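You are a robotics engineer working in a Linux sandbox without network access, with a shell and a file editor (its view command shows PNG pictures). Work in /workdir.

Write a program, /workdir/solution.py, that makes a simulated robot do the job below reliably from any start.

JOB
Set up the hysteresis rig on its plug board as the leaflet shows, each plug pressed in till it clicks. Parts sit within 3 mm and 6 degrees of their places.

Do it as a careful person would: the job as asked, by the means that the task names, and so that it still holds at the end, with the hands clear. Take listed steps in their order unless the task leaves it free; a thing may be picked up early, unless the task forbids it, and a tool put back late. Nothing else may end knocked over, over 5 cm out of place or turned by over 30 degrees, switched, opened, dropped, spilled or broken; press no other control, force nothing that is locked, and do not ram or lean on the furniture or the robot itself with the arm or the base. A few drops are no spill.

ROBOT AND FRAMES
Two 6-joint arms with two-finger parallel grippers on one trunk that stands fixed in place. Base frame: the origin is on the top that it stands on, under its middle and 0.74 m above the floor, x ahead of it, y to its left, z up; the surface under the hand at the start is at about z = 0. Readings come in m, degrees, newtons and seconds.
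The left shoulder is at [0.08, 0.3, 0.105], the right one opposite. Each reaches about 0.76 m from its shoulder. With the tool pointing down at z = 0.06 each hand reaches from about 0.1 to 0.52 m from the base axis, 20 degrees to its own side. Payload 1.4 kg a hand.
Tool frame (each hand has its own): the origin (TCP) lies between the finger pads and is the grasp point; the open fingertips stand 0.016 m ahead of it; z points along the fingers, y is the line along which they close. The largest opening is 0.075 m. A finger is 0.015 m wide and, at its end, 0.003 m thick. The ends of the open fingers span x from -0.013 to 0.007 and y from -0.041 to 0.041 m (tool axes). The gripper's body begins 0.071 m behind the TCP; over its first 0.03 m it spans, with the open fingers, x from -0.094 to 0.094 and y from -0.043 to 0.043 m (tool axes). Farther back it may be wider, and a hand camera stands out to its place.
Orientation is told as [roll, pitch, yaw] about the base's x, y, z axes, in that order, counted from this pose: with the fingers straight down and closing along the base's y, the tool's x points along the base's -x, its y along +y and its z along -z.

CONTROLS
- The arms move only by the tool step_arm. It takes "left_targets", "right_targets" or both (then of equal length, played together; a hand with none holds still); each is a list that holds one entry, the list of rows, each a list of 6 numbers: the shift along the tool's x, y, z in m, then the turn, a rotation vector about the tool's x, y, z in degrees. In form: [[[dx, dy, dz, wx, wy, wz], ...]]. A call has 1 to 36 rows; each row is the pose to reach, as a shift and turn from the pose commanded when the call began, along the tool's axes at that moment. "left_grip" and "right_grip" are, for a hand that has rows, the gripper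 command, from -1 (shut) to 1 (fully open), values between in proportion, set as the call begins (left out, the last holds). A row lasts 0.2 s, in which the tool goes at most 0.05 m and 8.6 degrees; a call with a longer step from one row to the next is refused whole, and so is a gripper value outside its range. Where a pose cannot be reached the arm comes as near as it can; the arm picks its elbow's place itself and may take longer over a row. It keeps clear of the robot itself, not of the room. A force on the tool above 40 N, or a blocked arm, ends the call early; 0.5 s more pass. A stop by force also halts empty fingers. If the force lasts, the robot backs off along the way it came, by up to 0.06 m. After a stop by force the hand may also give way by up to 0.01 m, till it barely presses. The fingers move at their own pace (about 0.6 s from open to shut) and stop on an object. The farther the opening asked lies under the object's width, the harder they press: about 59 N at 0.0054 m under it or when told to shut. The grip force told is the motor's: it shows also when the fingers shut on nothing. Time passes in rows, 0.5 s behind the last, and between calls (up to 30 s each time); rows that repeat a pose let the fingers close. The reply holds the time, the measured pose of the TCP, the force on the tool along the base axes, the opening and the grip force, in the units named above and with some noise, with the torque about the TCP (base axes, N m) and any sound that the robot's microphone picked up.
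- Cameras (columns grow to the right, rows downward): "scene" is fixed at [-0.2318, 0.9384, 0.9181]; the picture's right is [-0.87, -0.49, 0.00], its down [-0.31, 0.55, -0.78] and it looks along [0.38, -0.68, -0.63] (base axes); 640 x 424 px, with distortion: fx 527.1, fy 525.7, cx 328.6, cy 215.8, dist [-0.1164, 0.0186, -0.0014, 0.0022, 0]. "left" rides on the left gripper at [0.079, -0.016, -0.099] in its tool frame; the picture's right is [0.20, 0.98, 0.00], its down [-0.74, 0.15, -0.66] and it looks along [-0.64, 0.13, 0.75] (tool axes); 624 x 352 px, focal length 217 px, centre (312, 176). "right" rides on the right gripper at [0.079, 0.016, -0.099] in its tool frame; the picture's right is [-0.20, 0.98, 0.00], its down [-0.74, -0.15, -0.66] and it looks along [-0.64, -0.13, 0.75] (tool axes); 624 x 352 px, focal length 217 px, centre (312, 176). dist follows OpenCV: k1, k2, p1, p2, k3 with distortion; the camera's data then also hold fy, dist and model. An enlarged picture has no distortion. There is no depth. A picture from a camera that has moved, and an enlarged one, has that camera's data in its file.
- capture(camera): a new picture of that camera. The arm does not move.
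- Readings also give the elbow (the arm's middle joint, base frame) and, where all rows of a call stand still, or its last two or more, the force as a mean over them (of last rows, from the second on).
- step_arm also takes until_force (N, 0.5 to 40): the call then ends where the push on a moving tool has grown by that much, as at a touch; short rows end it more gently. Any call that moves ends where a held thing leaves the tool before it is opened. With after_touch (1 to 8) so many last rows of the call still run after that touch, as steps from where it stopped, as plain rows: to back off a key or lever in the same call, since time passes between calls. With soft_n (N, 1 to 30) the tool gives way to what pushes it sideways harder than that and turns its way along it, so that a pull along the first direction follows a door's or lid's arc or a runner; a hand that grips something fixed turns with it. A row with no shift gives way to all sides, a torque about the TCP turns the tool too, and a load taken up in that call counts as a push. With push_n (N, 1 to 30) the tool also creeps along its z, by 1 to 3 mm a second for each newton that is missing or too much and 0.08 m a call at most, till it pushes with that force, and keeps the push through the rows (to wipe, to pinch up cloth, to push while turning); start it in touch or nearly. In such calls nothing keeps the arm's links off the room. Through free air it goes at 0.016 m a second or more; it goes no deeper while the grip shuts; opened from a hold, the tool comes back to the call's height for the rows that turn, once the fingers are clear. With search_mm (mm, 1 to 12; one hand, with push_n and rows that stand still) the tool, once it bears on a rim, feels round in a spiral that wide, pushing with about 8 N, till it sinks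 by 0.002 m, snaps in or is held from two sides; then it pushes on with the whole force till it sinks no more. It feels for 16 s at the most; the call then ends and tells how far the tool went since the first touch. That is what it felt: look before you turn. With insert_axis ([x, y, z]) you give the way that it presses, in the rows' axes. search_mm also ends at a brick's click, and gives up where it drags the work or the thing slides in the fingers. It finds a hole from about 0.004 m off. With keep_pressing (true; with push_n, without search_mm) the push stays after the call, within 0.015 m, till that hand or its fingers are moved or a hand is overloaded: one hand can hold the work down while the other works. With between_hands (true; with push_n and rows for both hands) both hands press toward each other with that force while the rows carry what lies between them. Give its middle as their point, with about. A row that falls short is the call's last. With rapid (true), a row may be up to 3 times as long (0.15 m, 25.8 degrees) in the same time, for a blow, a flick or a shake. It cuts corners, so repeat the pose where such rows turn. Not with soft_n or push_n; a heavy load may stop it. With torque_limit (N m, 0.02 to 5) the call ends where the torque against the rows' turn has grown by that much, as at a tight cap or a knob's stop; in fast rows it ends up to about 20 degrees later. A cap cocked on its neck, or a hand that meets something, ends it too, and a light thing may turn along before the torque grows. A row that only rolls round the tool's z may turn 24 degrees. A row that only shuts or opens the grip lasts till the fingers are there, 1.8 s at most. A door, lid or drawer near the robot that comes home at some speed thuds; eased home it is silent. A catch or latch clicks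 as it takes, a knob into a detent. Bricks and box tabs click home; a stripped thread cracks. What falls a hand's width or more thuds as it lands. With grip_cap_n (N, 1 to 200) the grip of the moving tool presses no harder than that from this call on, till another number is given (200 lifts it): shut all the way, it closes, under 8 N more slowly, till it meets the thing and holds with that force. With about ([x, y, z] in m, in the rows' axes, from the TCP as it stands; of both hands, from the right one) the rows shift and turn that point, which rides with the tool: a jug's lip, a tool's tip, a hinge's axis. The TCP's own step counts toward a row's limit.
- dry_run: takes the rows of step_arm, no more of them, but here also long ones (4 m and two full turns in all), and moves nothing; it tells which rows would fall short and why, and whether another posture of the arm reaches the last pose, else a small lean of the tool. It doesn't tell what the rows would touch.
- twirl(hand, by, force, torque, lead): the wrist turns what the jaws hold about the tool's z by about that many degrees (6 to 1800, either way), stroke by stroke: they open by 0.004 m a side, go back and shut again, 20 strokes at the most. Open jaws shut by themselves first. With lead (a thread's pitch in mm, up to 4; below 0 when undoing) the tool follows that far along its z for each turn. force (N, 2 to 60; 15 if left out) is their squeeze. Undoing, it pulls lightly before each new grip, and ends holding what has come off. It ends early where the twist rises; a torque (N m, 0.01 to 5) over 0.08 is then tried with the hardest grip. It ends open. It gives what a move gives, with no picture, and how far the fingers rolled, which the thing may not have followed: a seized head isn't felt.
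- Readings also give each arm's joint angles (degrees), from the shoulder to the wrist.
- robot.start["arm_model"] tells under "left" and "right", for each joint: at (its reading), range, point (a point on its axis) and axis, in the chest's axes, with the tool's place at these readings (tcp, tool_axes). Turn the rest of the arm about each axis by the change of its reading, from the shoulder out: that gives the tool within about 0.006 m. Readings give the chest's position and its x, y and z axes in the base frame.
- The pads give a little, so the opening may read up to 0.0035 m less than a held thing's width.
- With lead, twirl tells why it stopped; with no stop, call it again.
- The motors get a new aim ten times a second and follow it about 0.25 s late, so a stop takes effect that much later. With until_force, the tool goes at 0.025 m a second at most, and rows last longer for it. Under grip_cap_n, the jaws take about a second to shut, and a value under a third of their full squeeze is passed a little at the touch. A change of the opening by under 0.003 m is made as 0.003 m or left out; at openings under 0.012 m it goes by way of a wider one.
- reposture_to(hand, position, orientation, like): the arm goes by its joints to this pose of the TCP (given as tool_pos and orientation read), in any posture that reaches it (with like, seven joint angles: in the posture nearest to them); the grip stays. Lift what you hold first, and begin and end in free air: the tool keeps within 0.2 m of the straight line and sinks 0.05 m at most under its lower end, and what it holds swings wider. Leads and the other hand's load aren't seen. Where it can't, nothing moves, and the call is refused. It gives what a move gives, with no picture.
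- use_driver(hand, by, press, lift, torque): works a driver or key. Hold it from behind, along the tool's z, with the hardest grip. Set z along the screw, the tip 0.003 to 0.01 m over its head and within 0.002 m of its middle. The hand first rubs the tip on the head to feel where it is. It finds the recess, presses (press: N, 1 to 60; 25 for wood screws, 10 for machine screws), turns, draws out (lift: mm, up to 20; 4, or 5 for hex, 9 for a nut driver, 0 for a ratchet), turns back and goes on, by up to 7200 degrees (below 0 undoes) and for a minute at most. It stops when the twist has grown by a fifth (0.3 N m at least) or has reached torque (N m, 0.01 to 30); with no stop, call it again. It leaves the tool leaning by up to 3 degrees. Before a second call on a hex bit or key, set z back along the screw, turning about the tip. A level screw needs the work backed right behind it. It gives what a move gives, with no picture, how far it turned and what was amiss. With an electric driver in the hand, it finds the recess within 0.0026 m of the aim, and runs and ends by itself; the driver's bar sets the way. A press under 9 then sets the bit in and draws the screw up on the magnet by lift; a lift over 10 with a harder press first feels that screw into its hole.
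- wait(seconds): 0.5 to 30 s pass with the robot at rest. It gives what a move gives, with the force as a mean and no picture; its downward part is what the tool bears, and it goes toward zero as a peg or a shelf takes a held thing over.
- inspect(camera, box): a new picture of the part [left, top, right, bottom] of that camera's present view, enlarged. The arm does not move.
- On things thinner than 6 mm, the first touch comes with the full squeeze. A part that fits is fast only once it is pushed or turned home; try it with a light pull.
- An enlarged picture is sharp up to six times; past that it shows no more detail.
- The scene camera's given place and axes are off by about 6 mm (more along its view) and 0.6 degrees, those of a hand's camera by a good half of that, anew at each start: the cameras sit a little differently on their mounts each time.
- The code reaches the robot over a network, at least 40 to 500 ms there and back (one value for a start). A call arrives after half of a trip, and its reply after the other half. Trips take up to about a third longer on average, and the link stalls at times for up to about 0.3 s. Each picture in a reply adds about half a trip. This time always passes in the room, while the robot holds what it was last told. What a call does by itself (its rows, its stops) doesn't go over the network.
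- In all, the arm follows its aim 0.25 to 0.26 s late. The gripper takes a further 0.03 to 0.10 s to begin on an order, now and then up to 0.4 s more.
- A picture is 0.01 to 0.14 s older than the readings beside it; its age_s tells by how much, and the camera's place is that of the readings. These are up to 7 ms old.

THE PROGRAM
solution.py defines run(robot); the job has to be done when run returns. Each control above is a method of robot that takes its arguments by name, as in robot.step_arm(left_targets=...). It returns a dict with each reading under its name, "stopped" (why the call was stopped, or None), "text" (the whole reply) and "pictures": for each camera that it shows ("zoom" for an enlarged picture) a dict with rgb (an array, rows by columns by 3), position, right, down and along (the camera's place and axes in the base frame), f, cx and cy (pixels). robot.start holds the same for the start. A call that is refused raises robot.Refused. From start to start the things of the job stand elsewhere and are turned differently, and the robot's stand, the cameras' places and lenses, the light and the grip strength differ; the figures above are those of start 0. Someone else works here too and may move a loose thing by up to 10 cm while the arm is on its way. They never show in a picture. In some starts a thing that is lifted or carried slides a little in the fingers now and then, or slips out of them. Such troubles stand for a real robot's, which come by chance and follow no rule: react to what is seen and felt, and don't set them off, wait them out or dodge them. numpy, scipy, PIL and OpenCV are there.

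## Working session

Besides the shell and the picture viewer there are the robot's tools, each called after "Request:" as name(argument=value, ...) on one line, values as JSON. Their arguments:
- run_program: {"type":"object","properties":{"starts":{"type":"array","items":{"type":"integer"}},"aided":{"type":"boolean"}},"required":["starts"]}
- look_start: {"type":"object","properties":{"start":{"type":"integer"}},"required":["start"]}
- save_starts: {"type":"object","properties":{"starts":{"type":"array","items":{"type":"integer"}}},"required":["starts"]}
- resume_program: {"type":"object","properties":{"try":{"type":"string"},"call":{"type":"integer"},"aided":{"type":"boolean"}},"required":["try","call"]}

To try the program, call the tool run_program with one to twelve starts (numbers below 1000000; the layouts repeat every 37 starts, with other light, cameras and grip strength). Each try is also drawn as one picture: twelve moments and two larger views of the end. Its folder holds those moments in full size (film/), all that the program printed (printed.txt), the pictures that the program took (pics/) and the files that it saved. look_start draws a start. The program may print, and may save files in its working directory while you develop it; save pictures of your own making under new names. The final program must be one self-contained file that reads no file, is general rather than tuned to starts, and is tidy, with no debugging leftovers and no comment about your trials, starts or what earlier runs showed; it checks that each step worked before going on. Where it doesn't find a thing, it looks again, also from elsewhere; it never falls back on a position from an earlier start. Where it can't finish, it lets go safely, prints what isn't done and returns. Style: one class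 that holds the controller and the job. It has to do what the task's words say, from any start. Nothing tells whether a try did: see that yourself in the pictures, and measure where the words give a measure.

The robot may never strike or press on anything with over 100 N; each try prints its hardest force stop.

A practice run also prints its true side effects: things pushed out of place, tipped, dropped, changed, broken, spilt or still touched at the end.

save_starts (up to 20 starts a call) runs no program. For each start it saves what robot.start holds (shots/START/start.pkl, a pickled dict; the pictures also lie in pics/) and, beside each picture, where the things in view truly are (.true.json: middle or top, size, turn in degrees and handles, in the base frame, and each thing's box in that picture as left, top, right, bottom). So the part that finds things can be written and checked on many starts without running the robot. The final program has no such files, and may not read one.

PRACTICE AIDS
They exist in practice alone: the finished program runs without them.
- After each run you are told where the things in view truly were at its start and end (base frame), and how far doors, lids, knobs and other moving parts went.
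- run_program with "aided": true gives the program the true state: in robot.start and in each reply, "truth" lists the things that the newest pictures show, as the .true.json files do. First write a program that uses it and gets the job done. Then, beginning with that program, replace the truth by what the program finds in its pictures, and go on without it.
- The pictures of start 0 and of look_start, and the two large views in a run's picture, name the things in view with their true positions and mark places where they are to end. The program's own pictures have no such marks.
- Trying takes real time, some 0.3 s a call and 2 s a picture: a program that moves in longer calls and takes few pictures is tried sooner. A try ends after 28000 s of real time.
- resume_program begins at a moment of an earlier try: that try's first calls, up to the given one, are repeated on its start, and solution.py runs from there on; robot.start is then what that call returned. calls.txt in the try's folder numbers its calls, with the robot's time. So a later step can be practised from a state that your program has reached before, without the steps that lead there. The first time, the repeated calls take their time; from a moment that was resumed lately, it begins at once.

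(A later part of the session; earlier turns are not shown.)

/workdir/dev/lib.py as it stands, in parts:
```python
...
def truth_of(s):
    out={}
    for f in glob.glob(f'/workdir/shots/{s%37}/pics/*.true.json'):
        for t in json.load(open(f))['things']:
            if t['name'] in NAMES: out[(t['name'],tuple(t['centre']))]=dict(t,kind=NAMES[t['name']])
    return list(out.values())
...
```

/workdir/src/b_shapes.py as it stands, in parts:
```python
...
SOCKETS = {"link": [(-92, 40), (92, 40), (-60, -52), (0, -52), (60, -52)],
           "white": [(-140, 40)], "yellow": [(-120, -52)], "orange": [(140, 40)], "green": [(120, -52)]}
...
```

```bash
cd /workdir; cat src/c_vision.py src/d_calib.py src/e_find.py
```

```text
# ---------------------------------------------------------------- pictures and colours

TONE_LOW, TONE_STEP, TONE_COUNT = np.array([-1, -1.2, 0]), np.array([0.02, 0.04, 0.04]), (115, 75, 32)


def label_table():
    tones = TONE_LOW + TONE_STEP * (np.moveaxis(np.indices(TONE_COUNT), 0, -1) + 0.5)
    distances = [np.min([(((tones - tone) / (0.06, 0.09, 0.14)) ** 2).sum(-1) for tone in own], 0) for own in PALETTE.values()]
    return np.argmin(distances, 0).astype(np.uint8)


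LABEL_TABLE = label_table()


def labelled(rgb, cast):
    colours = cv2.GaussianBlur(rgb.astype(np.float32), (0, 0), 1.0) / cast.astype(np.float32)
    colours *= 0.8 / max(np.percentile(colours[::4, ::4].max(2), 88), 120)
    red, green, blue = np.moveaxis(np.log(colours + 0.04), 2, 0)
    tones = red - green, (red + green) / 2 - blue, colours.max(2)
    return LABEL_TABLE[tuple(np.clip((tone - low) / step, 0, count - 1).astype(int)
                             for tone, low, step, count in zip(tones, TONE_LOW, TONE_STEP, TONE_COUNT))]


def colour_cast(views):
    """The camera's cast, from the commonest greenish colour where the table is."""
    spots = np.mgrid[0.1:0.5:0.01, -0.5:0.5:0.01, 0:1].reshape(3, -1).T
    colours = []
    for view in views:
        pixels, depth = project(view, carry(inverse(view.pose), spots))
        colours.append(sample(view.blurred, pixels[None])[0, in_picture(view, pixels) & (depth > 0.1)])
    colours = np.concatenate(colours) + 1.0
    ratios = (colours / colours[:, 1:2])[colours[:, 1] > 100]
    ratios = ratios[(abs(ratios - TABLE_COLOUR) < 0.13).all(1)]
    trials = ratios[::len(ratios) // 200 + 1]
    near = abs(ratios - trials[:, None]).max(2) < 0.02
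    return ratios[near[near.sum(1).argmax()]].mean(0) / TABLE_COLOUR


def paint(view, solids, margin):
    """Marks the pixels that these solids cover as unseen."""
    mask = np.zeros_like(view.labels)
    for solid in solids:
        pixels, depth = project(view, carry(inverse(view.pose), solid.corners))
        if depth.min() > 0.02:
            cv2.fillConvexPoly(mask, cv2.convexHull(pixels.round().astype(np.int32)), 1)
    size = 2 * round(margin * view.f / 0.12) + 1
    view.labels[cv2.dilate(mask, np.ones((size, size), np.uint8)) > 0] = LABEL["unseen"]


def labels_at(view, pixels):
    height, width = view.labels.shape
    column, row = np.moveaxis(np.clip(pixels, -1, 9999).round().astype(int), -1, 0)
    inside = (column >= 0) & (column < width) & (row >= 0) & (row < height)
    return np.where(inside, view.labels[row % height, column % width], LABEL["unseen"])


# ---------------------------------------------------------------- fitting shapes to pictures

GRAZING = 0.22  # A face seen flatter than this mirrors what lies behind it, so that its far edge does not show.


def project(view, points):
    """Pixels and depths of points given in the camera's frame."""
    depth = np.maximum(points[..., 2], 1e-3)
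    return points[..., :2] / depth[..., None] * view.f + view.centre, depth


def sample(image, pixels):
    flat = pixels.reshape(-1, pixels.shape[-2], 2).astype(np.float32)
    values = cv2.remap(image, flat, None, cv2.INTER_LINEAR, borderMode=cv2.BORDER_REPLICATE)
    return values.reshape(pixels.shape[:-1] + image.shape[2:])


def in_picture(view, pixels, border=3):
    return (pixels > border).all(-1) & (pixels < np.array(view.image.shape[1::-1]) - 1 - border).all(-1)


def features(view, shape, pose, obstacles):
    """The edges and marks of a shape that this view shows: points, directions, outward normals (shape's frame), kinds."""
    relative = inverse(view.pose) @ pose
    eye = inverse(relative)[:3, 3]
    point, along, a, b, radius = np.split(shape.edges, (3, 6, 9, 12), axis=1)
    sight = unit(eye - point)
    face_a, face_b = (sight * a).sum(1), (sight * b).sum(1)
    outline = face_a * face_b < 0
    normal = unit(np.cross(along, sight))
    normal *= np.sign((normal * (a + b)).sum(1, keepdims=True))
    crease = unit(a * np.where(face_a < GRAZING, 4, 1)[:, None] + b * np.where(face_b < GRAZING, 4, 1)[:, None])
    point = point + radius * np.where(outline[:, None], normal, crease)
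    keep = np.maximum(face_a, face_b) > GRAZING
    marks = shape.marks[unit(eye - shape.marks[:, :3])[:, 2] > 0.3]
    found = Record(point=np.r_[point[keep], marks[:, :3]], along=np.r_[along[keep], marks[:, 3:6]],
                   normal=np.r_[normal[keep], np.cross(marks[:, 3:6], (0, 0, 1))],
                   kind=np.r_[np.where(outline, OUTLINE, CREASE)[keep], marks[:, 6]],
                   colour=np.r_[shape.colours[keep], np.full(len(marks), shape.colours[0])])
    pixels, depth = project(view, carry(relative, found.point))
    keep = in_picture(view, pixels) & (depth > 0.03)
    beside = found.point + found.normal * 0.3 * MM * (found.kind == OUTLINE)[:, None]
    keep[keep] = ~hidden(eye, beside[keep], shape.solids, -0.1 * MM, 3 * MM * (radius.max() > 0))
    keep[keep] = ~hidden(view.pose[:3, 3], carry(pose, found.point[keep]), obstacles, 0.7 * MM, 4 * MM)
    return Record(**{name: values[keep] for name, values in vars(found).items()})


def match(view, found, relative, reach):
    """Looks for each feature within reach of where it should be: where it is, across which direction, and how clearly."""
    pixels, depth = project(view, carry(relative, found.point))
    tangent = unit(project(view, carry(relative, found.point + found.along * 0.1 * MM))[0] - pixels)
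    across = tangent[:, ::-1] * (1, -1)
    outward = project(view, carry(relative, found.point + found.normal * 0.1 * MM))[0] - pixels
    across *= np.where((across * outward).sum(1) < 0, -1, 1)[:, None]
    span = max(2.0, reach * view.f / np.median(depth))
    step = max(0.6, span / 12)
    count = int(np.ceil(span / step))
    offsets = np.arange(-count - 4, count + 5) * step
    line = pixels[:, None] + offsets[:, None] * across[:, None]
    image = view.image if step < 1.5 else view.blurred
    profile = sum(sample(image, line + k * max(step, 1) * tangent[:, None]) / 765 for k in (-1, 0, 1))
    grey = profile.mean(2)
    level = 2 * grey.mean(1, keepdims=True) + 0.25
    slope = (profile[:, 4:-2] - profile[:, 2:-4]) / level[..., None]
    kind = found.kind[:, None]
    response = np.where(kind == DARK_LINE, (np.minimum(grey[:, :-6], grey[:, 6:]) * 0.5 + (grey[:, :-6] + grey[:, 6:]) / 4
                                            - grey[:, 3:-3]) / level,
                        np.where(kind == DARK_INSIDE, slope.mean(2), np.sqrt((slope ** 2).mean(2))))
    strength = response[:, 1:-1] * ((response[:, 1:-1] >= response[:, :-2]) & (response[:, 1:-1] > response[:, 2:]))
    strength = np.maximum(strength, 0)
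    alike = labels_at(view, line) == found.colour[:, None]
    plain = (found.kind != OUTLINE)[:, None] | (found.colour == LABEL["metal"])[:, None]
    inside, outside = alike[:, :-8] | plain, alike[:, 8:] & ~plain
    preference = np.where(inside, np.where(outside, 0.4, 1), 0.15)
    best = (np.sqrt(strength * preference) * np.exp(-0.5 * (offsets[4:-4] / span) ** 2)).argmax(1)
    rows = np.arange(len(best))
    low, peak, high = (response[rows, best + k] for k in range(3))
    offset = offsets[4:-4][best] + step * np.clip((high - low) / (2 * (2 * peak - low - high) + 1e-9), -0.5, 0.5)
    pixels = pixels + offset[:, None] * across
    around = (labels_at(view, pixels + 30 * outward) == found.colour) & (labels_at(view, pixels - 80 * outward) == found.colour)
    fitting = np.where(found.kind >= DARK_INSIDE, 0.1 + 0.9 * around, 0.4 + 0.6 * inside[rows, best])
    clear = np.clip((strength[rows, best] - 0.008) / 0.03, 0, 1) * in_picture(view, pixels, 1) * fitting
    return Record(point=found.point, pixel=pixels, across=across, clear=clear, weight=np.where(found.kind == CREASE, 0.4, 1.0))


def normal_equations(view, matches, relative, tolerance):
    """Information, gradient and share of agreeing matches for a small motion of the shape in its own frame."""
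    camera = carry(relative, matches.point)
    pixels, depth = project(view, camera)
    scale = depth / view.f
    error = ((matches.pixel - pixels) * matches.across).sum(1) * scale
    push = np.c_[matches.across, -(matches.across * camera[:, :2]).sum(1) / depth] @ relative[:3, :3]
    jacobian = np.c_[push, np.cross(matches.point, push)]
    noise = np.hypot(0.15 * MM, 0.3 * scale)
    agree = matches.clear * np.maximum(0, 1 - (error / np.maximum(tolerance, 4 * noise)) ** 2) ** 2
    weight = agree * matches.weight / noise ** 2 * min(1, 40 / len(error))
    return (jacobian.T * weight) @ jacobian, jacobian.T @ (weight * error), agree @ matches.weight, matches.weight.sum()


def fit(views, shape, pose, prior, reaches, obstacles=(), slack=None, anchor=None):
    """Moves a shape until its edges lie on those of the pictures.

    prior is the information about the anchor pose (the first pose if none is given), reaches are the search ranges
    of the rounds in millimetres, and slack is the information about each view's own pose.
    """
    anchor = pose if anchor is None else anchor
    information, agreeing, total, seen_from = np.zeros((6, 6)), 0, 0, None
    tracks = [Record(view=view, back=inverse(view.pose), play=np.zeros(6)) for view in views]
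    for reach in reaches:
        if seen_from is None or apart(seen_from, pose)[0] > 2 * MM or apart(seen_from, pose)[1] > 3:
            seen_from = pose
            for track in tracks:
                track.found = features(track.view, shape, pose, list(obstacles) + track.view.obstacles)
            showing = [track for track in tracks if len(track.found.point) > 5]
        for track in showing:
            track.matches = match(track.view, track.found, track.back @ pose @ pose_of(track.play), reach * MM)
        for tolerance in (1.4, 0.7):
            information, gradient, agreeing, total = np.zeros((6, 6)), np.zeros(6), 0, 0
            for track in showing:
                h, g, good, count = normal_equations(track.view, track.matches, track.back @ pose @ pose_of(track.play),
                                                     tolerance * reach * MM)
                if slack is not None:
                    track.h, track.g = h, g + h @ track.play
                    h, g = loosened(h, slack), track.g - h @ np.linalg.solve(h + slack, track.g)
                information, gradient, agreeing, total = information + h, gradient + g, agreeing + good, total + count
            step = np.linalg.solve(information + prior, gradient + prior @ twist_of(inverse(pose) @ anchor))
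            pose = pose @ pose_of(step)
            for track in showing if slack is not None else ():
                track.play = np.linalg.solve(track.h + slack, track.g - track.h @ step)
    return Record(pose=pose, information=information, count=total, score=agreeing / (total + 5))


# ---------------------------------------------------------------- where the hands truly are

STAND_SPREAD = np.r_[5 * MM, 5 * MM, 5 * MM, 1.5 * DEG, 1.5 * DEG, 0.5 * DEG]
OFFSET_SPREAD = 2.0
SAG, SAG_SPREAD = np.array([0, 0.05, 0.06, 0.22, 0.9, 0]), np.array([0, 0.04, 0.05, 0.2, 0.5, 0])
MOUNT_SPREAD = np.r_[4 * MM, 4 * MM, 5 * MM, 0.35 * DEG, 0.35 * DEG, 0.35 * DEG]
ERROR_COUNT = 42


def arm_errors(errors, hand):
    """The stand's pose, the joints' offsets and sag, and the camera's shift, from errors counted in their spreads."""
    own = errors[6 + 18 * HANDS.index(hand):]
    return Record(stand=pose_of(errors[:6] * STAND_SPREAD), offset=own[:6] * OFFSET_SPREAD,
                  sag=SAG + own[6:12] * SAG_SPREAD, mount=pose_of(own[12:18] * MOUNT_SPREAD))


def true_tool(arm, hand, joints):
    return arm.stand @ forward(hand, joints + arm.offset + arm.sag * gravity_torques(hand, joints))


def joints_for(arm, hand, tool):
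    """The joint readings at which the tool truly has this pose."""
    joints = backward(hand, inverse(arm.stand) @ tool) - arm.offset
    return joints - arm.sag * gravity_torques(hand, joints)


def calibrate(errors, slabs, sightings, mounts):
    """The errors and the slabs' places that best explain the sightings of the slabs."""
    names = list(slabs)
    groups = []
    for hand, name in itertools.product(HANDS, names):
        own = [s for s in sightings if (s.hand, s.name) == (hand, name)]
        if own:
            groups.append((hand, name, *(np.array([getattr(s, key) for s in own]) for key in ("joints", "seen", "root"))))

    def places(x):
        return {name: slabs[name] @ shift(*step[:2] * 0.1) @ turn(2, step[2] * 20)
                for name, step in zip(names, x[ERROR_COUNT:].reshape(-1, 3))}

    def misses(x):
        arms, place, result = {hand: arm_errors(x, hand) for hand in HANDS}, places(x), []
        for hand, name, joints, seen, root in groups:
            miss = inverse(place[name]) @ true_tool(arms[hand], hand, joints) @ mounts[hand] @ arms[hand].mount @ seen
            twist = np.c_[miss[:, :3, 3], (miss - miss.swapaxes(1, 2))[:, (2, 0, 1), (1, 2, 0)] / 2]
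            result.append((root @ twist[..., None])[..., 0])
        return np.concatenate(result)

    x = np.r_[errors, np.zeros(3 * len(names))]
    for bound in (300, 30, 10, 5, 4, 4):
        miss = misses(x)
        weight = np.repeat(1 / (1 + (miss ** 2).sum(1) / bound ** 2), 6)
        jacobian = np.stack([(misses(x + step) - miss).ravel() * 1e3 for step in np.eye(len(x)) * 1e-3], 1)
        x = x - np.linalg.solve((jacobian.T * weight) @ jacobian + np.eye(len(x)), jacobian.T @ (weight * miss.ravel()) + x)
    return x[:ERROR_COUNT], places(x), np.linalg.norm(misses(x), axis=1)


# ---------------------------------------------------------------- finding things

CELL = 0.004
SURE, DOUBTFUL = 0.47, 0.2
LEVELS = (0.009, 0.02, 0.032, 0.044)
FLOOR_PLAN = np.moveaxis(np.mgrid[0.1:0.62:CELL, -0.66:0.66:CELL], 0, -1)
UPRIGHTS = np.array([np.eye(4), turn(1, 180), turn(1, 90), turn(1, -90), turn(0, 90), turn(0, -90)])


def tally(views, points, solids=(), paper=()):
    """How much the views see of each colour at each point; white that may be the paper behind it is kept apart."""
    counts = np.zeros((len(points), len(LABEL)), np.float32)
    for view in views:
        eye = view.pose[:3, 3]
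        pixels, depth = project(view, carry(inverse(view.pose), points))
        label = labels_at(view, pixels)
        seen = np.flatnonzero((label != LABEL["unseen"]) & (depth > 0.05) & (depth < 0.7))
        seen = seen[~hidden(eye, points[seen], solids)]
        white = seen[label[seen] == LABEL["white"]]
        label[white[hidden(eye, 3 * points[white] - 2 * eye, paper, 4 * MM)]] = LABEL["paper"]
        counts[seen, label[seen]] += np.minimum(view.f / depth[seen] / 1200, 1)
    return counts


def slab_guesses(views, name, planes, yaws):
    """The likeliest places of a flat, plain rectangle whose top lies in one of the planes, best first."""
    cell, (half_x, half_y) = 0.007, SHAPES[name].half[:2]
    grid = np.moveaxis(np.mgrid[-0.75:0.75:cell, -0.75:0.75:cell, 0:1], 0, -1)[:, :, 0]
    patch = np.moveaxis(np.mgrid[-40:41, -40:41, 0:1], 0, -1)[:, :, 0] * cell
    guesses = []
    for plane in planes:
        counts = tally(views, carry(plane, grid.reshape(-1, 3)))
        evidence = (counts[:, SHAPES[name].colours[0]] - counts[:, LABEL["table"]]) / (counts.sum(1) + 0.2)
        for yaw in yaws:
            beyond = (abs(carry(turn(2, -yaw), patch)[..., :2]) - (half_x, half_y)).max(2)
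            template = np.where(beyond < 0, 1.0, -1.5 * (beyond < 0.028))
            score = cv2.filter2D(evidence.reshape(grid.shape[:2]), -1, template / (beyond < 0).sum(), borderType=cv2.BORDER_CONSTANT)
            if name == "leaflet":
                score[:, abs(grid[0, :, 1]) > 0.01] = -9
            for i, j in np.argwhere((score == cv2.dilate(score, np.ones((15, 15)))) & (score > 0.2)):
                guesses.append((score[i, j], plane @ shift(*grid[i, j]) @ turn(2, yaw) @ shift(z=-SHAPES[name].solids[0].corners[:, 2].max())))
    kept = []
    for _, pose in sorted(guesses, key=lambda guess: -guess[0]):
        if pose[0, 3] < (0.75 if name == "leaflet" else 0.5) and all(apart(pose, other)[0] > 0.12 for other in kept):
            kept.append(pose)
    return kept


def colour_map(views, solids, paper):
    """For each colour, the share of the views that see it, in every cell of the table at a few heights."""
    points = np.concatenate([np.c_[FLOOR_PLAN.reshape(-1, 2), np.full(FLOOR_PLAN.size // 2, z)] for z in LEVELS])
    counts = tally(views, points, solids, paper)
    total = counts.sum(1, keepdims=True) + 0.25
    shares = counts / total
    shares[:, LABEL["white"]] = counts[:, LABEL["white"]] / (total[:, 0] - 0.8 * counts[:, LABEL["paper"]])
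    return Record(points=points, shares=shares)


def spots(colours, kind, taken):
    """The places where the colours suggest a part of this kind, likeliest first."""
    share = colours.shares[:, SHAPES[kind].colours[0]].copy()
    likely = np.flatnonzero(share > 0.2)
    if len(likely):
        share[likely[clearance(colours.points[likely], taken) < 4 * MM]] = 0
    share = share.reshape(len(LEVELS), *FLOOR_PLAN.shape[:2])
    size = SHAPES[kind].half.max() / CELL
    plan = np.minimum(share.max(0) / 0.8, 1) ** 3
    inner, outer = cv2.GaussianBlur(plan, (0, 0), 0.55 * size), cv2.GaussianBlur(plan, (0, 0), 1.6 * size)
    score = inner - 1.3 * outer
    found = []
    for i, j in np.argwhere((score == cv2.dilate(score, np.ones((7, 7)))) & (score > 0.04)):
        column = share[:, max(i - 3, 0):i + 4, max(j - 3, 0):j + 4].sum((1, 2)) ** 4
        found.append((score[i, j], np.r_[FLOOR_PLAN[i, j], column @ LEVELS / (column.sum() + 1e-9)]))
    return [spot for _, spot in sorted(found, key=lambda entry: -entry[0])]


def best_views(views, point, solids, count):
    """The sharpest views of a point, each from another side."""
    ranked = []
    for view in views:
        pixel, depth = project(view, carry(inverse(view.pose), point[None]))
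        if (0.06 < depth[0] < 0.7 and in_picture(view, pixel, 0.012 * view.f / depth[0])[0]
                and labels_at(view, pixel)[0] != LABEL["unseen"] and not hidden(view.pose[:3, 3], point[None], solids, 0, 0.012)[0]):
            ranked.append((view.f / depth[0], view))
    chosen = []
    for _, view in sorted(ranked, key=lambda entry: -entry[0]):
        if all(np.linalg.norm(view.pose[:3, 3] - other.pose[:3, 3]) > 0.01 for other in chosen):
            chosen.append(view)
    return chosen[:count]


def ground_height(points, slabs):
    """The height of what lies under each point; the slabs' sides are taken as steep slopes."""
    height = np.zeros(points.shape[:-1])
    for name, top in (("tray", TRAY_TOP), ("block", BLOCK_TOP), ("board", BOARD_TOP)):
        inside = (SHAPES[name].half[:2] - abs(carry(inverse(slabs[name]), points)[..., :2])).min(-1)
        height = np.maximum(height, np.minimum(2 * (inside - 1.5 * MM), top * MM))
    return height


def plug_seats(slabs):
    """The poses of plugs pressed into the block's sockets and into the board's."""
    return ([slabs["block"] @ shift(x * MM, y * MM, BLOCK_TOP * MM) for x, y in BLOCK_SOCKETS]
            + [slabs["board"] @ shift(x * MM, y * MM, BOARD_TOP * MM) for x, y in sum(SOCKETS.values(), [])])


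def unsteadiness(shape, pose, solids):
    """By how many millimetres a loose part in this pose would float, cut into something or overhang its support."""
    points = carry(pose, shape.skin)
    gaps = np.minimum(clearance(points, solids), points[:, 2])
    touching = points[gaps < max(gaps.min(), 0) + 2.5 * MM] - carry(pose, shape.middle[None])
    overhanging = -(touching @ turn(2, np.arange(0, 360, 15))[:, :3, 0].T).max(0).min()
    return (max(abs(gaps.min()) - 1.5 * MM, 0) + max(overhanging - 2 * MM, 0)) / MM


def lookalikes(kind, pose):
    """Other poses in which the part fills much the same space."""
    middle = SHAPES[kind].middle
    turns = [turn(0, 180)] + [turn(0, 90), turn(0, -90)] * (kind in SOCKETS)
    if kind == "core":
        turns += [turn(1, 90), turn(1, -90)]
    return [pose @ shift(*middle) @ change @ shift(*-middle) for change in turns]


def recognise(views, kind, spot, slabs, solids, rng):
    """The pose near this spot in which a part of this kind explains the pictures best, or None."""
    shape = SHAPES[kind]
    views = best_views(views, spot, solids, 6)
    if len(views) < 2:
        return None
    near = [s for s in solids if clearance(spot[None], [s])[0] < 0.05 or kind not in SOCKETS]
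    own = np.isin(np.arange(len(LABEL)), [shape.colours[0], LABEL["unseen"]])
    distances = []
    for view in views:
        size = 2 * round(0.002 * view.f / np.linalg.norm(view.pose[:3, 3] - spot)) + 1
        inside = cv2.morphologyEx(own[view.labels].astype(np.uint8), cv2.MORPH_CLOSE, np.ones((size, size), np.uint8))
        distances.append(np.pad(cv2.distanceTransform(1 - inside, cv2.DIST_L2, 3)[1:-1, 1:-1], 1))

    def mismatch(poses):
        """How badly the part would match the patch of its colour in the pictures: about 0 at best."""
        inner, outer, costs = carry(poses, shape.inner), carry(poses, shape.outer), []
        for view, distance in zip(views, distances):
            beyond = []
            for points in (inner, outer):
                pixels, depth = project(view, carry(inverse(view.pose), points))
                beyond.append(np.clip((sample(distance, pixels) - 1) * depth / view.f / (3 * MM), 0, 1))
            out = beyond[0] > 0.25
            beyond[0][out] = np.where(hidden(view.pose[:3, 3], inner[out], near), 0.25, beyond[0][out])
            costs.append(beyond[0].mean(1) + 0.6 * np.maximum(0.55 - beyond[1].mean(1), -0.05))
        return np.mean(np.sort(costs, axis=0)[:max(2, len(views) - 1)], axis=0)

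    def scattered(poses, millimetres, yaw, tilt):
        """The poses shaken by about so much, and set down on the ground."""
        change = turn(2, rng.normal(0, yaw, len(poses)))
        for axis in (0, 1):
            change = change @ turn(axis, rng.normal(0, tilt, len(poses)) * (rng.random(len(poses)) < 0.5))
        middles = carry(poses, shape.middle[None])[:, 0]
        poses = change @ poses
        poses[:, :3, 3] += middles + rng.normal(0, millimetres * MM, middles.shape) - carry(poses, shape.middle[None])[:, 0]
        points = carry(poses, shape.outline)
        poses[:, 2, 3] += (ground_height(points, slabs) - points[..., 2]).max(1)
        return poses

    def distinct(poses, count):
        kept, outlines = [], []
        for pose in poses[np.argsort(mismatch(poses))[:400]]:
            outline = carry(pose, shape.outline)
            if len(kept) < count and all(np.linalg.norm(outline[::4, None] - other, axis=2).min(1).max() > 9 * MM for other in outlines):
                kept.append(pose)
                outlines.append(outline)
        return np.array(kept)

    def tried(pose):
        found = fit(views, shape, pose, stiffness(3, 6), (4, 2.5, 1.5, 1), solids, stiffness(0.5, 0.3))
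        misfit = mismatch(found.pose[None])[0] + min(unsteadiness(shape, found.pose, solids) / 25, 0.3)
        found.kind, found.seated, found.merit = kind, False, found.score - misfit
        found.evidence = (found.merit - 0.15) * found.count ** 0.5
        return found

    count = 2400
    tilts = rng.normal(0, np.where(np.arange(count) % 2, 3, 35))
    starts = (shift(*spot) @ turn(2, rng.uniform(0, 360, count)) @ turn(0, tilts) @ turn(2, 90 * rng.integers(0, 2, count))
              @ UPRIGHTS[rng.integers(0, 6, count)] @ shift(*-shape.middle))
    spread = 4 if kind in SOCKETS else 9
    poses = distinct(scattered(starts, spread, 0, 0), 12)
    for size, count in ((1, 8), (0.5, 5)):
        poses = distinct(np.r_[poses, scattered(np.repeat(poses, 60, 0), size * spread * 0.6, size * 12, size * 12)], count)
    best = max(map(tried, poses), key=lambda trial: trial.evidence)
    others = [best.pose] + lookalikes(kind, best.pose) if best.merit > 0 else []
    return max([best, *map(tried, others)], key=lambda trial: trial.evidence)


def seated_plug(views, seat, solids):
    """The plug that the pictures show in this socket, or None."""
    inside = carry(seat, np.mgrid[-4:5:8, -12:13:6, 16:25:8].reshape(3, -1).T * MM)
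    counts = tally(views, inside, solids).sum(0)
    kind = max(SOCKETS, key=lambda kind: counts[SHAPES[kind].colours[0]])
    if counts[SHAPES[kind].colours[0]] < 0.3 * counts.sum():
        return None
    found = fit(best_views(views, inside.mean(0), solids, 6), SHAPES[kind], seat, stiffness(0.4, 0.7), (3, 2, 1), solids, stiffness(0.7, 0.3))
    found.kind, found.seated, found.merit = kind, True, found.score + 0.1
    return found if found.score > 0.42 else None


def find_parts(views, slabs, known, wanted, rng):
    """The wanted parts (a count for each kind) that the pictures show besides the known ones."""
    def solids(things):
        return ([s for name, pose in slabs.items() for s in placed(SHAPES[name].solids, pose)]
                + [s for thing in [*known, *things] for s in placed(SHAPES[thing.kind].solids, thing.pose)])

    def lacking(kind):
        return wanted.get(kind, 0) - sum(thing.kind == kind and thing.merit > SURE for thing in found)

    found = []
    for seat in plug_seats(slabs)[:len(BLOCK_SOCKETS)]:
        if all(apart(seat, thing.pose)[0] > 0.02 for thing in known):
            plug = seated_plug(views, seat, solids(found))
            if plug and plug.kind in wanted:
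                found.append(plug)
    paper = placed(SHAPES["board"].solids[:1], slabs["board"]) + placed(SHAPES["leaflet"].solids, slabs["leaflet"])
    colours = colour_map(views, solids([]), paper)
    for attempt, kind in itertools.product(range(3), ("core", "yoke", "red", "blue", "orange", "yellow", "green", "white", "link")):
        if lacking(kind) <= 0:
            continue
        doubtful = [thing for thing in found if thing.kind == kind and thing.merit <= SURE]
        found = [thing for thing in found if thing.kind != kind or thing.merit > SURE]
        for spot in spots(colours, kind, solids(found))[:lacking(kind) + 3 + attempt]:
            thing = recognise(views, kind, spot, slabs, solids(found), rng) if lacking(kind) > 0 else None
            if thing and thing.merit > DOUBTFUL:
                (found if thing.merit > SURE else doubtful).append(thing)
        for thing in sorted(doubtful, key=lambda thing: -thing.merit):
            room = sum(other.kind == kind for other in found) < wanted[kind]
            if room and all(np.linalg.norm(middle_of(thing) - middle_of(other)) > 0.017 for other in found):
                found.append(thing)
    return found


def middle_of(thing):
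    return carry(thing.pose, SHAPES[thing.kind].middle[None])[0]
```

```bash
cd /workdir; cat dev/t8.py dev/t18.py dev/base.py dev/lib.py dev/build.sh dev/x3.py dev/mkstate.py
```

```text
exec(open('/workdir/dev/lib.py').read())
def load(s,cal=True):
    d=pickle.load(open(f'runs/010_start{s}/log.pkl','rb'));c=pickle.load(open(f'data/cal{s}.pkl','rb'));V=[]
    for e,P in zip(d['log'][4:],c['poses']):
        v=mkview(e['pic'],P if cal else None);v.hand=e['h'];v.full=e['box'] is None;a=arm_errors(c['er']*cal,v.hand);v.obstacles=placed(gripper_solids(.019),v.pose@inverse(c['mounts'][v.hand]@a.mount));V.append(v)
        v.joints=backward(v.hand,campose(e['pic'])@inverse(c['mounts'][v.hand]));v.rgb=e['pic']['rgb']
    c['cast']={h:colour_cast([v for v in V if v.hand==h]) for h in HANDS}
    for v in V: v.labels=labelled(v.rgb,c['cast'][v.hand]);paint(v,v.obstacles,.003)
    return d,c,V
def load2(s):
    d,c,V=load(s);t=pickle.load(open(f'data/th{s}.pkl','rb'))
    for v,P in zip(V,t['poses']): v.obstacles=placed(v.obstacles,P@inverse(v.pose));v.pose=P
    sl=t['slabs'];tr=truth_of(s);tb=[x for x in tr if x['kind']=='board'][0]
    return V,sl,t['things'],tr,sl['board']@inverse(shift(*tb['centre'][:2])@turn(2,tb['yaw']))
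def crop(v,items,P,mm=45,size=260,obst=(),gamma=.7):
    px,d=project(v,carry(inverse(v.pose),P[None]));k=size/2/(mm*MM*v.f/d[0])
    A=np.array([[k,0,size/2-k*px[0,0]],[0,k,size/2-k*px[0,1]]])
    im=cv2.warpAffine((255*(v.image[...,::-1]/255.)**gamma).astype('u1'),A,(size,size),flags=cv2.INTER_CUBIC)
    for sh,T in items:
        f=features(v,sh,T,list(obst)+v.obstacles);q=project(v,carry(inverse(v.pose)@T,f.point))[0]*k+A[:,2]
        for p,kk in zip(q,f.kind): cv2.circle(im,tuple(np.round(p*16).astype(int)),14,[(255,0,255),(255,255,0),(0,255,0),(0,0,255)][int(kk)],-1,cv2.LINE_AA,4)
    return im
exec(open('/workdir/dev/t8.py').read())
for s in ([int(a) for a in sys.argv[1:]] or STARTS):
    t0=time.time();d,c,V=load(s,False);F=V[2::3];L=d['log'][4:];mounts=c['mounts'];er=np.zeros(42)
    for v,e in zip(V,L): v.joints=backward(v.hand,e['T'])
    def repose():
        for v in V:
            a=arm_errors(er,v.hand);P=true_tool(a,v.hand,v.joints)@mounts[v.hand]@a.mount;v.obstacles=placed(v.obstacles,P@inverse(v.pose));v.pose=P
    repose()
    def sight(n,P,reaches,pr):
        out=[]
        for k in range(0,54,3):
            f=fit(V[k:k+3] if reaches[0]<10 else V[k+2:k+3],SHAPES[n],P,pr,reaches)
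            if f.count>50 and f.score>.4: out.append(Record(hand=V[k].hand,name=n,joints=V[k].joints,seen=inverse(V[k].pose)@f.pose,root=np.linalg.cholesky(loosened(f.information*f.score**4,stiffness(.6,.12))+np.eye(6)).T,score=f.score,k=k,count=f.count))
        return out
    b=slab_guesses(F,'board',[shift(z=.026)],range(0,180,6))[0]
    R=(25,15,8,4,2,1)
    opts=[(P,sight('board',P,R,stiffness(20,4))) for P in(b,b@turn(2,180))];val=[sum((x.score-.4)*x.count for x in o[1]) for o in opts]
    P,S=opts[int(np.argmax(val))];er,sl,m=calibrate(er,{'board':P},S,mounts);repose();n1=len(S)
    er,sl,m=calibrate(er,sl,sight('board',sl['board'],(12,7,4,2,1),stiffness(10,2)),mounts);repose()
    w=slab_guesses(F,'block',[shift(z=.014)],range(0,180,4))[:2];w.sort(key=lambda p:p[1,3]);sl.update(block=shift(z=.006)@w[0],tray=shift(z=.006)@w[1])
    for R,pr in(((12,7,4,2,1),stiffness(8,1.5)),((5,3,2,1),stiffness(4,.7))):
        S=sum((sight(n,sl[n],R,pr) for n in sl),[]);er,sl,m=calibrate(er,sl,S,mounts);repose()
    E={n:np.array([dd(sl[n],V[x.k].pose@x.seen) for x in S if x.name==n and x.count>150]) for n in sl}
    print(s,np.round(val),n1,len(S),np.median(m).round(1),(m>5).sum(),*[np.abs(E[n][:,:3]).max(1).round(0).astype(int) for n in sl],round(time.time()-t0))
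    Lf=slab_guesses(F,'leaflet',[shift(x,0,0)@turn(2,-90)@turn(0,60)@shift(y=.1525) for x in np.arange(.38,.6,.015)],[0])
    sl['leaflet']=fit(F,SHAPES['leaflet'],Lf[0],stiffness(20,2),(20,12,6,3,2)).pose
    pickle.dump(dict(er=er,slabs=sl,poses=[v.pose for v in V],mounts=mounts),open(f'data/cal{s}.pkl','wb'))
import pickle, time
PARK = (-40, -15, 105, 80, 0, 0)
def mirrored(hand, joints):
    return np.array(joints, float) * (1 if hand == "right" else np.array([-1, 1, 1, 1, -1, -1]))
def camera_pose(picture):
    u, _, v = np.linalg.svd(np.c_[picture["right"], picture["down"], picture["along"]])
    pose = shift(*picture["position"]); pose[:3, :3] = u @ v
    return pose
np.set_printoptions(suppress=True,linewidth=170,precision=1)
def dd(A,B): return np.r_[(B[:3,3]-A[:3,3])*1000,Rotation.from_matrix(B[:3,:3]@A[:3,:3].T).as_rotvec()/DEG]
class Rig:
    def __init__(self, robot, state):
        self.robot = robot; self.log=[]
        self.told, self.joints, self.width = {}, {}, {}
        self.note(robot.start)
        self.mounts=state['mounts']; self.arms={h:arm_errors(state['er'],h) for h in HANDS}; self.slabs=state['slabs']; self.cast=state['cast']
        self.parts=[Record(**t) for t in state['things']]
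    def note(self, reply):
        self.reply=reply
        for hand in HANDS:
            pose = shift(*reply[hand + "_tool_pos"])
            pose[:3, :3] = Rotation.from_euler("xyz", reply[hand + "_orientation"], degrees=True).as_matrix() @ DOWN[:3, :3]
            self.told[hand], self.joints[hand], self.width[hand] = pose, backward(hand, pose), reply[hand + "_grip_width"]
    def tool(self, hand): return true_tool(self.arms[hand], hand, self.joints[hand])
    def rows(self,hand,path):
        return [(twist_of(inverse(self.told[hand]) @ p) / [1, 1, 1, DEG, DEG, DEG]).tolist() for p in forward(hand, path)]
    def follow(self, hand, path, step=.04, hold=1, grip=None, **options):
        path=np.array(path);dense=np.concatenate([np.linspace(a,b,30)[1:] for a,b in zip([self.joints[hand],*path],path)]);dense=np.r_[[self.joints[hand]],dense]
        P=forward(hand,dense);L=np.r_[0,np.cumsum([max(d/step,a/7.5) for d,a in map(apart,P,P[1:])])]
        at=np.linspace(0,L[-1],int(L[-1])+2)[1:];Q=np.stack([np.interp(at,L,c) for c in dense.T],1);Q=np.r_[Q,[Q[-1]]*hold] if hold else Q
        if grip is not None: options[hand+'_grip']=float(np.clip(grip/.0375-1,-1,1))
        for k in range(0,len(Q),36):
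            self.note(self.robot.step_arm(**{hand+'_targets':[self.rows(hand,Q[k:k+36])]},**options))
            if self.reply['stopped']: print('STOP',self.reply['stopped']);break
    def line(self,hand,pose,**k):
        T=self.tool(hand);tw=twist_of(inverse(T)@pose)
        self.follow(hand,joints_for(self.arms[hand],hand,np.array([T@pose_of(tw*f) for f in np.linspace(0,1,5)[1:]])),**k)
    def goto(self,hand,pose,**k):
        q=joints_for(self.arms[hand],hand,pose);assert joint_room(q)>0,q
        self.follow(hand,[q],**k)
    def still(self,hand,n=3,grip=None,**options):
        if grip is not None: options[hand+'_grip']=float(np.clip(grip/.0375-1,-1,1))
        self.note(self.robot.step_arm(**{hand+'_targets':[[[0]*6]*n]},**options))
    def look(self,hand,point,size):
        cam=self.tool(hand)@self.mounts[hand]@self.arms[hand].mount;p=carry(inverse(cam),point[None])[0]
        h=min(max(size*217/p[2],60),352);w=h*624/352;c=p[:2]/p[2]*217+(312,176)
        l,t=np.clip(c-(w/2,h/2),0,(624-w,352-h))
        pic=self.robot.inspect(camera=hand,box=[int(l),int(t),int(l+w),int(t+h)])['pictures']['zoom'];im=pic['rgb']
        v=Record(image=cv2.GaussianBlur(im,(0,0),.6),blurred=cv2.GaussianBlur(im,(0,0),1.8),f=pic['f'],centre=np.array([pic['cx'],pic['cy']])-.5,pose=cam,obstacles=placed(gripper_solids(self.width[hand]),self.tool(hand)),labels=labelled(im,self.cast[hand]))
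        paint(v,v.obstacles,.001);self.log.append(dict(pic=pic,pose=cam,tool=self.tool(hand),width=self.width[hand],hand=hand,fits=[]));return v
    def fit(self,v,kind,pose,prior,reaches,obst=(),tag=''):
        f=fit([v],SHAPES[kind],pose,prior,reaches,obst);self.log[-1]['fits'].append((kind,f.pose));print(tag,kind,round(f.score,2),int(f.count),dd(pose,f.pose));return f
    def say(self,tag,hand,target=None):
        r=self.reply;print(tag,round(r['time'],1),'F',np.array(r[hand+'_force']),'w',r[hand+'_grip_width'],r[hand+'_grip_force'],dd(target,self.tool(hand)) if target is not None else '')
    def extra(self):
        print('   >',' | '.join(l for l in self.reply['text'].split('\n') if not l.startswith(('left_','right_','chest','time'))))
    def save(self): pickle.dump(self.log,open('log.pkl','wb'))
import sys,pickle,glob,time,os,json
for f in sorted(glob.glob('/workdir/src/[a-z]_*.py')): exec(compile(open(f).read(),f,'exec'))
np.set_printoptions(suppress=True,linewidth=170,precision=2)
def campose(p):
    u,_,v=np.linalg.svd(np.c_[p['right'],p['down'],p['along']]);T=shift(*p['position']);T[:3,:3]=u@v;return T
def mkview(p,pose=None,obst=(),cast=np.ones(3)):
    im=p['rgb']
    return Record(image=cv2.GaussianBlur(im,(0,0),.6),blurred=cv2.GaussianBlur(im,(0,0),1.8),f=p['f'],centre=np.array([p['cx'],p['cy']])-.5,pose=campose(p) if pose is None else pose,obstacles=list(obst),labels=labelled(im,cast))
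LC=np.array([(170,190,150),(255,255,255),(0,0,0),(110,160,200),(0,230,240),(0,120,255),(0,160,0),(0,0,220),(230,40,0),(120,0,120)],np.uint8)
def dd(A,B): return np.r_[(B[:3,3]-A[:3,3])*1000,Rotation.from_matrix(B[:3,:3]@A[:3,:3].T).as_rotvec()/DEG]
def draw(v,items,S=2,gamma=1,obst=(),pose=None):
    im=cv2.resize((255*(v.image[...,::-1]/255.)**gamma).astype('u1'),None,fx=S,fy=S,interpolation=cv2.INTER_CUBIC)
    for sh,T in items:
        f=features(v,sh,T,list(obst)+v.obstacles);px,_=project(v,carry(inverse(v.pose)@T,f.point))
        for p,k in zip(px,f.kind): cv2.circle(im,tuple(np.round(((p+.5)*S-.5)*16).astype(int)),16,[(255,0,255),(255,255,0),(0,255,0),(0,0,255)][int(k)],-1,cv2.LINE_AA,4)
    return im
def mont(ims,cols,name=None):
    h=max(i.shape[0] for i in ims);w=max(i.shape[1] for i in ims)
    o=np.zeros(((len(ims)+cols-1)//cols*h,cols*w,3),np.uint8)
    for k,i in enumerate(ims): o[k//cols*h:k//cols*h+i.shape[0],k%cols*w:k%cols*w+i.shape[1]]=i
    if name: cv2.imwrite('/workdir/viz/'+name+'.png',o)
    return o
def tune(make,p,groups,rounds=2,steps=(-1.5,-1,-.6,-.3,0,.3,.6,1,1.5),tol=.35,prior=None,slack=None,only=None):
    """groups: list of [views,pose,obst]"""
    p=dict(p)
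    def score(sh,refit):
        tot=0;n=0
        for g in groups:
            T=g[1]
            if refit: T=g[1]=fit(g[0],sh,T,stiffness(20,10) if prior is None else prior,(2,1,.7),g[2],slack).pose
            for v in g[0]:
                f=features(v,sh,T,g[2]+v.obstacles)
                if len(f.point)<6: continue
                rel=inverse(v.pose)@T
                if slack is not None:
                    key=id(v),id(g)
                    if refit: cache[key]=fit([v],sh,T,slack,(1.5,1,.7),g[2]).pose
                    rel=inverse(v.pose)@cache.get(key,T)
                m=match(v,f,rel,1.2*MM);px,d=project(v,carry(rel,m.point));e=((m.pixel-px)*m.across).sum(1)*d/v.f/MM
                tot+=(m.clear*np.exp(-.5*(e/tol)**2)).sum();n+=len(e)
        return tot/n
    cache={}
    for r in range(rounds):
        score(make(**p),True)
        for k in (only or p):
            sc=[score(make(**{**p,k:p[k]+d}),False) if p[k]+d>=0 else 0 for d in steps];p[k]=round(p[k]+steps[int(np.argmax(sc))],2)
        print(p,round(max(sc),3))
    return p
def reading(r,h):
    T=shift(*r[h+'_tool_pos']);T[:3,:3]=Rotation.from_euler('xyz',r[h+'_orientation'],degrees=True).as_matrix()@DOWN[:3,:3];return T
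NAMES={'plug board':'board','plug block':'block','coil board':'tray','ferrite core':'core','ferrite yoke':'yoke','red coil':'red','blue coil':'blue','fuse plug':'white','yellow resistor plug':'yellow','orange resistor plug':'orange','capacitor plug':'green','link plug':'link','hysteresis rig leaflet':'leaflet'}
def truth_of(s):
    out={}
    for f in glob.glob(f'/workdir/shots/{s%37}/pics/*.true.json'):
        for t in json.load(open(f))['things']:
            if t['name'] in NAMES: out[(t['name'],tuple(t['centre']))]=dict(t,kind=NAMES[t['name']])
    return list(out.values())
STARTS=[0,1,2,3,4,9,10,13,15,18]
#!/bin/bash
# usage: build.sh parts...
cd /workdir; cat "$@" > solution.py
def run(robot):
    R=Rig(robot,STATE);h='right'
    try:
        R.follow('left',[mirrored('left',PARK)])
        for part,sock,mode in((R.parts[4],(60,-52),0),(R.parts[1],(92,40),1),(R.parts[2],(0,-52),2)):
            def best(P):
                o=[P@turn(2,a)@shift(z=.021)@DOWN for a in(0,180)];return max(o,key=lambda T:joint_room(joints_for(R.arms[h],h,T)))
            G=turn(2,90)@shift(z=.021)@DOWN
            P=max([part.pose,part.pose@turn(2,180)],key=lambda P:joint_room(joints_for(R.arms[h],h,P@G)))
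            R.goto(h,shift(z=.06)@P@G,grip=.03);R.say('pre',h,shift(z=.06)@P@G)
            v=R.look(h,middle_of(part),.07);P=R.fit(v,'link',P,stiffness((2,2,1),(1,1,2)),(3,2,1,1)).pose
            R.line(h,shift(z=.02)@P@G,step=.02);R.line(h,P@G,step=.01);R.say('at',h,P@G)
            R.still(h,1,grip=0);R.say('shut',h,P@G);R.extra()
            v=R.look(h,middle_of(part),.06);f=R.fit(v,'link',P,stiffness(2,2),(2,1,1))
            for z in(.006,.012,.05):
                R.line(h,shift(z=z)@P@G,step=.005 if z<.02 else .02);R.say('lift',h,shift(z=z)@P@G);R.extra()
            v=R.look(h,R.tool(h)[:3,3]-[0,0,.012],.06);f=R.fit(v,'link',R.tool(h)@inverse(G),stiffness((1,2,2),2),(3,2,1,1));G=inverse(f.pose)@R.tool(h)
            B=R.slabs['board'];S0=shift(sock[0]*MM,sock[1]*MM,.026)
            S0=max([S0,S0@turn(2,180)],key=lambda S:joint_room(joints_for(R.arms[h],h,B@S@G)))
            R.goto(h,B@S0@shift(z=.05)@G);R.line(h,B@S0@shift(z=.02)@G,step=.015)
            for it in range(3):
                v=R.look(h,(B@S0)[:3,3]+[0,0,.012],.09 if it else .16)
                f=R.fit(v,'link',R.tool(h)@inverse(G),stiffness((.5,1,1),1),(2,1,1));G=inverse(f.pose)@R.tool(h)
                B=R.fit(v,'board',B,stiffness((3,3,1),(.4,.4,1)),(4,2,1,1),placed(SHAPES['link'].solids,f.pose)).pose
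                print('err',dd(B@S0@shift(z=.02),f.pose))
                if it<2: R.line(h,B@S0@shift(z=.02)@G,step=.01)
            goal=B@S0@G
            if mode==0:
                R.line(h,shift(z=.006)@goal,step=.003);R.say('in',h,goal);R.extra()
                R.still(h,10,push_n=25);R.say('push',h,goal);R.extra()
            elif mode==1:
                R.line(h,shift(x=.002,z=.015)@goal,step=.003);R.say('in',h,goal)
                R.still(h,3,push_n=25,search_mm=4);R.say('search',h,goal);R.extra()
            else:
                for z in(.008,.003,0,-.003,-.006):
                    R.line(h,shift(z=z)@goal,step=.003);R.say('in',h,goal);R.extra()
            R.still(h,2,grip=.03);R.say('open',h,goal);R.extra()
            R.line(h,shift(z=.06)@goal,step=.02);R.say('up',h,shift(z=.06)@goal)
            v=R.look(h,(B@S0)[:3,3],.12);B=R.fit(v,'board',B,stiffness((3,3,1),(.4,.4,1)),(4,2,1,1),placed(SHAPES['link'].solids,B@S0)).pose
            R.fit(v,'link',B@S0,stiffness((.5,.5,5),1),(4,2,1,1))
    finally: R.save()
exec(open('/workdir/dev/t8.py').read())
import base64
s=int(sys.argv[1]);d,c,V=load(s);t=pickle.load(open(f'data/th{s}.pkl','rb'))
st=dict(er=c['er'],slabs=c['slabs'],mounts=c['mounts'],cast=c['cast'],things=[dict(kind=x.kind,pose=x.pose,seated=x.seated) for x in t['things']])
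def conv(o):
    if isinstance(o,np.ndarray): return 'np.array(%s)'%o.round(6).tolist()
    if isinstance(o,dict): return '{'+','.join(f'{k!r}:{conv(v)}' for k,v in o.items())+'}'
    if isinstance(o,list): return '['+','.join(map(conv,o))+']'
    return repr(o)
open(f'data/state{s}.py','w').write('STATE='+conv(st)+'\n')
```

View /workdir/start0/pics/000_scene.png

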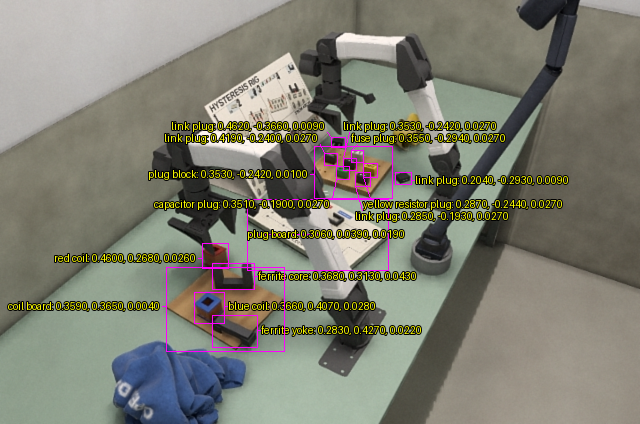

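```bash
cd /workdir; export OMP_NUM_THREADS=1; timeout 500 python dev/p2.py 2>&1 | tail -50; python - <<'E'
import sys
exec(open('/workdir/dev/lib.py').read())
for s in range(25):
    tr=truth_of(s)
    print(s,' '.join(f"{t['kind'][:3]}({t['centre'][0]*1000:.0f},{t['centre'][1]*1000:.0f},{t['centre'][2]*1000:.0f})" for t in tr if t['kind'] in('board','block','tray') or (t['kind'] in SOCKETS and abs(t['centre'][2]-.027)>.001) or (t['kind']=='core' and abs(t['centre'][2]-.043)>.002)))
E
```

```text
0 orange [ 367. -103.    8.] [0.8 0.6 0. ] [66 22  0  0  0  0  0]
0 link [ 185. -293.    8.] [-0.8  0.6  0. ] [66 16  7  6  6  6  2]
1 orange [ 348. -280.    8.] [0. 1. 0.] [66 24  7  7  7  7  2]
1 green [ 417. -278.    8.] [0.2 1.  0. ] [66 26  6  6  6  6  2]
1 link [ 261. -527.    6.] [ 0.3 -1.   0. ] [66 11  8  4  4  3  4]
1 link [ 506. -330.    7.] [ 1.  -0.1 -0. ] [66 14  3  1  1  1  0]
2 green [ 398. -349.    8.] [-1.  -0.2 -0. ] [66 18  0  0  0  0  0]
2 link [ 169. -337.    7.] [-0.9 -0.4 -0. ] [66 14  0  0  0  0  0]
2 link [ 217. -118.    8.] [0. 1. 0.] [66 18 10  4  4  4  1]
3 orange [ 473. -441.    8.] [ 0.9 -0.4  0. ] [66 20  8  2  2  2  3]
3 link [ 490. -347.    8.] [ 0.9 -0.4 -0. ] [66 18  3  2  2  2  3]
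4 orange [ 418. -140.   15.] [0.  0.8 0.6] [84 54 26 18 18 18  0]
4 yellow [ 177. -277.    7.] [-1.  -0.3  0. ] [66 16  1  0  0  0  0]
9 yellow [ 218. -210.    7.] [ 0. -1.  0.] [66 14  0  0  0  0  0]
9 link [469. -75.   7.] [ 0.  1. -0.] [66 14  0  0  0  0  0]
10 core [505. 378.   9.] [ 1.   0.1 -0. ] [116  47  45  12  12  12   0]
10 green [ 435. -170.   13.] [-0.1  0.9  0.4] [72 52 17 17 17 14  4]
10 link [ 281. -401.    8.] [-0.4 -0.9 -0. ] [66 16 12 12 12 12  4]
10 link [ 487. -238.    9.] [-0.  1.  0.] [66 21  0  0  0  0  0]
13 core [448. 158.   9.] [ 1.  -0.3  0. ] [116  40  37  12  12   9   2]
13 green [ 419. -250.    8.] [-0.1  1.  -0. ] [66 22  3  3  3  3  1]
13 link [ 273. -232.   15.] [-0.1  1.   0.1] [66 55 14 14 14 13  1]
15 green [ 242. -183.   18.] [0.  0.8 0.6] [80 55 22 11 11 11  5]
15 link [ 434. -310.    9.] [ 1.  0. -0.] [66 20  3  3  3  3  3]
15 link [ 430. -240.    9.] [ 1.  0. -0.] [66 22  5  3  3  3  5]
18 link [ 196. -299.    7.] [-1.  -0.1 -0. ] [66 14  5  2  2  2  1]
18 link [ 493. -157.    6.] [ 1.  -0.1  0. ] [66 12  0  0  0  0  0]
0 boa(306,39,19) ora(371,-100,9) lin(204,-293,9) lin(462,-366,9) blo(353,-242,10) tra(359,365,4)
1 boa(380,-94,19) ora(352,-284,9) gre(420,-282,9) lin(264,-517,9) lin(502,-325,9) blo(355,-390,10) tra(355,190,4)
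2 boa(292,64,19) whi(292,-353,9) gre(413,-344,9) lin(185,-336,9) lin(221,-126,9) blo(309,-237,10) tra(304,354,4)
3 boa(358,-68,19) ora(479,-430,9) lin(433,-458,9) lin(495,-335,9) blo(355,-340,10) tra(352,242,4)
4 boa(380,49,19) whi(322,-369,21) yel(202,-271,9) ora(433,-137,13) lin(287,-139,16) tra(359,347,4) blo(355,-240,10)
5 boa(364,17,19) gre(245,-188,9) lin(230,-253,9) lin(207,-369,9) lin(303,-411,9) blo(355,-290,10) tra(342,295,4)
6 boa(375,50,19) yel(235,-153,9) ora(484,-235,9) gre(209,-185,9) lin(416,-363,9) tra(362,343,4) blo(355,-220,10)
7 boa(368,64,19) whi(284,-367,9) yel(415,-131,9) ora(464,-136,9) gre(345,-131,9) lin(205,-212,9) lin(498,-308,9) blo(355,-240,10) tra(349,351,4)
8 boa(315,54,19) whi(491,-296,9) lin(481,-241,9) lin(413,-344,9) blo(355,-240,10) tra(351,350,4)
9 boa(375,150,19) whi(312,-260,9) yel(227,-204,9) ora(267,-36,13) lin(480,-88,9) lin(421,-268,9) tra(355,444,4) blo(355,-140,10)
10 boa(325,-4,19) cor(510,366,10) gre(427,-185,11) lin(271,-398,9) lin(478,-255,9) blo(355,-290,10) tra(353,302,4)
11 boa(375,50,19) whi(206,-170,9) ora(494,-225,9) lin(411,-361,9) lin(437,-135,9) lin(481,-313,9) blo(355,-240,10) tra(355,340,4)
12 boa(365,60,19) yel(461,-363,9) ora(480,-182,9) gre(322,-141,9) lin(219,-339,9) lin(381,-138,9) tra(365,355,4) blo(355,-247,10)
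13 boa(325,-50,19) cor(449,164,10) yel(257,-475,9) gre(428,-251,9) lin(282,-237,13) blo(305,-340,10)
14 boa(270,31,19) whi(275,-415,9) yel(409,-168,9) gre(384,-420,9) lin(155,-349,9) lin(225,-165,9) blo(305,-290,10) tra(281,299,4)
15 boa(325,0,19) cor(337,432,10) yel(313,-420,9) ora(248,-398,9) gre(254,-187,13) lin(441,-305,9) lin(437,-235,9) tra(315,296,4) blo(305,-290,10)
16 boa(293,-3,19) yel(129,-205,9) gre(255,-417,9) blo(268,-287,10)
17 boa(271,-51,19) lin(447,-330,9) lin(418,-461,9) blo(305,-340,10) tra(306,247,4)
18 boa(388,48,19) whi(315,-139,15) gre(400,-138,15) lin(212,-296,9) lin(491,-154,9) blo(355,-240,10) tra(350,350,4)
19 boa(263,34,19) whi(382,-356,9) yel(281,-363,9) ora(439,-254,9) lin(320,-119,9) lin(157,-263,9) lin(179,-171,9) tra(327,340,4) blo(305,-240,10)
20 boa(318,-55,19) lin(227,-431,9) lin(327,-475,9) tra(431,283,4) blo(366,-334,10)
21 boa(282,107,19) yel(128,-174,9) lin(317,-323,9) lin(164,-86,9) tra(255,390,4) blo(255,-190,10)
22 boa(334,111,19) ora(200,-84,9) gre(363,-77,9) lin(255,-81,9) lin(366,-315,9) lin(250,-313,9) tra(296,391,4) blo(305,-190,10)
23 boa(257,11,19) whi(172,-386,9) yel(310,-176,9) gre(379,-185,9) lin(443,-360,9) lin(213,-185,9) tra(314,290,4) blo(303,-303,10)
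24 boa(271,-22,19) whi(149,-327,9) lin(419,-468,9) blo(305,-340,10) tra(285,218,4)
```

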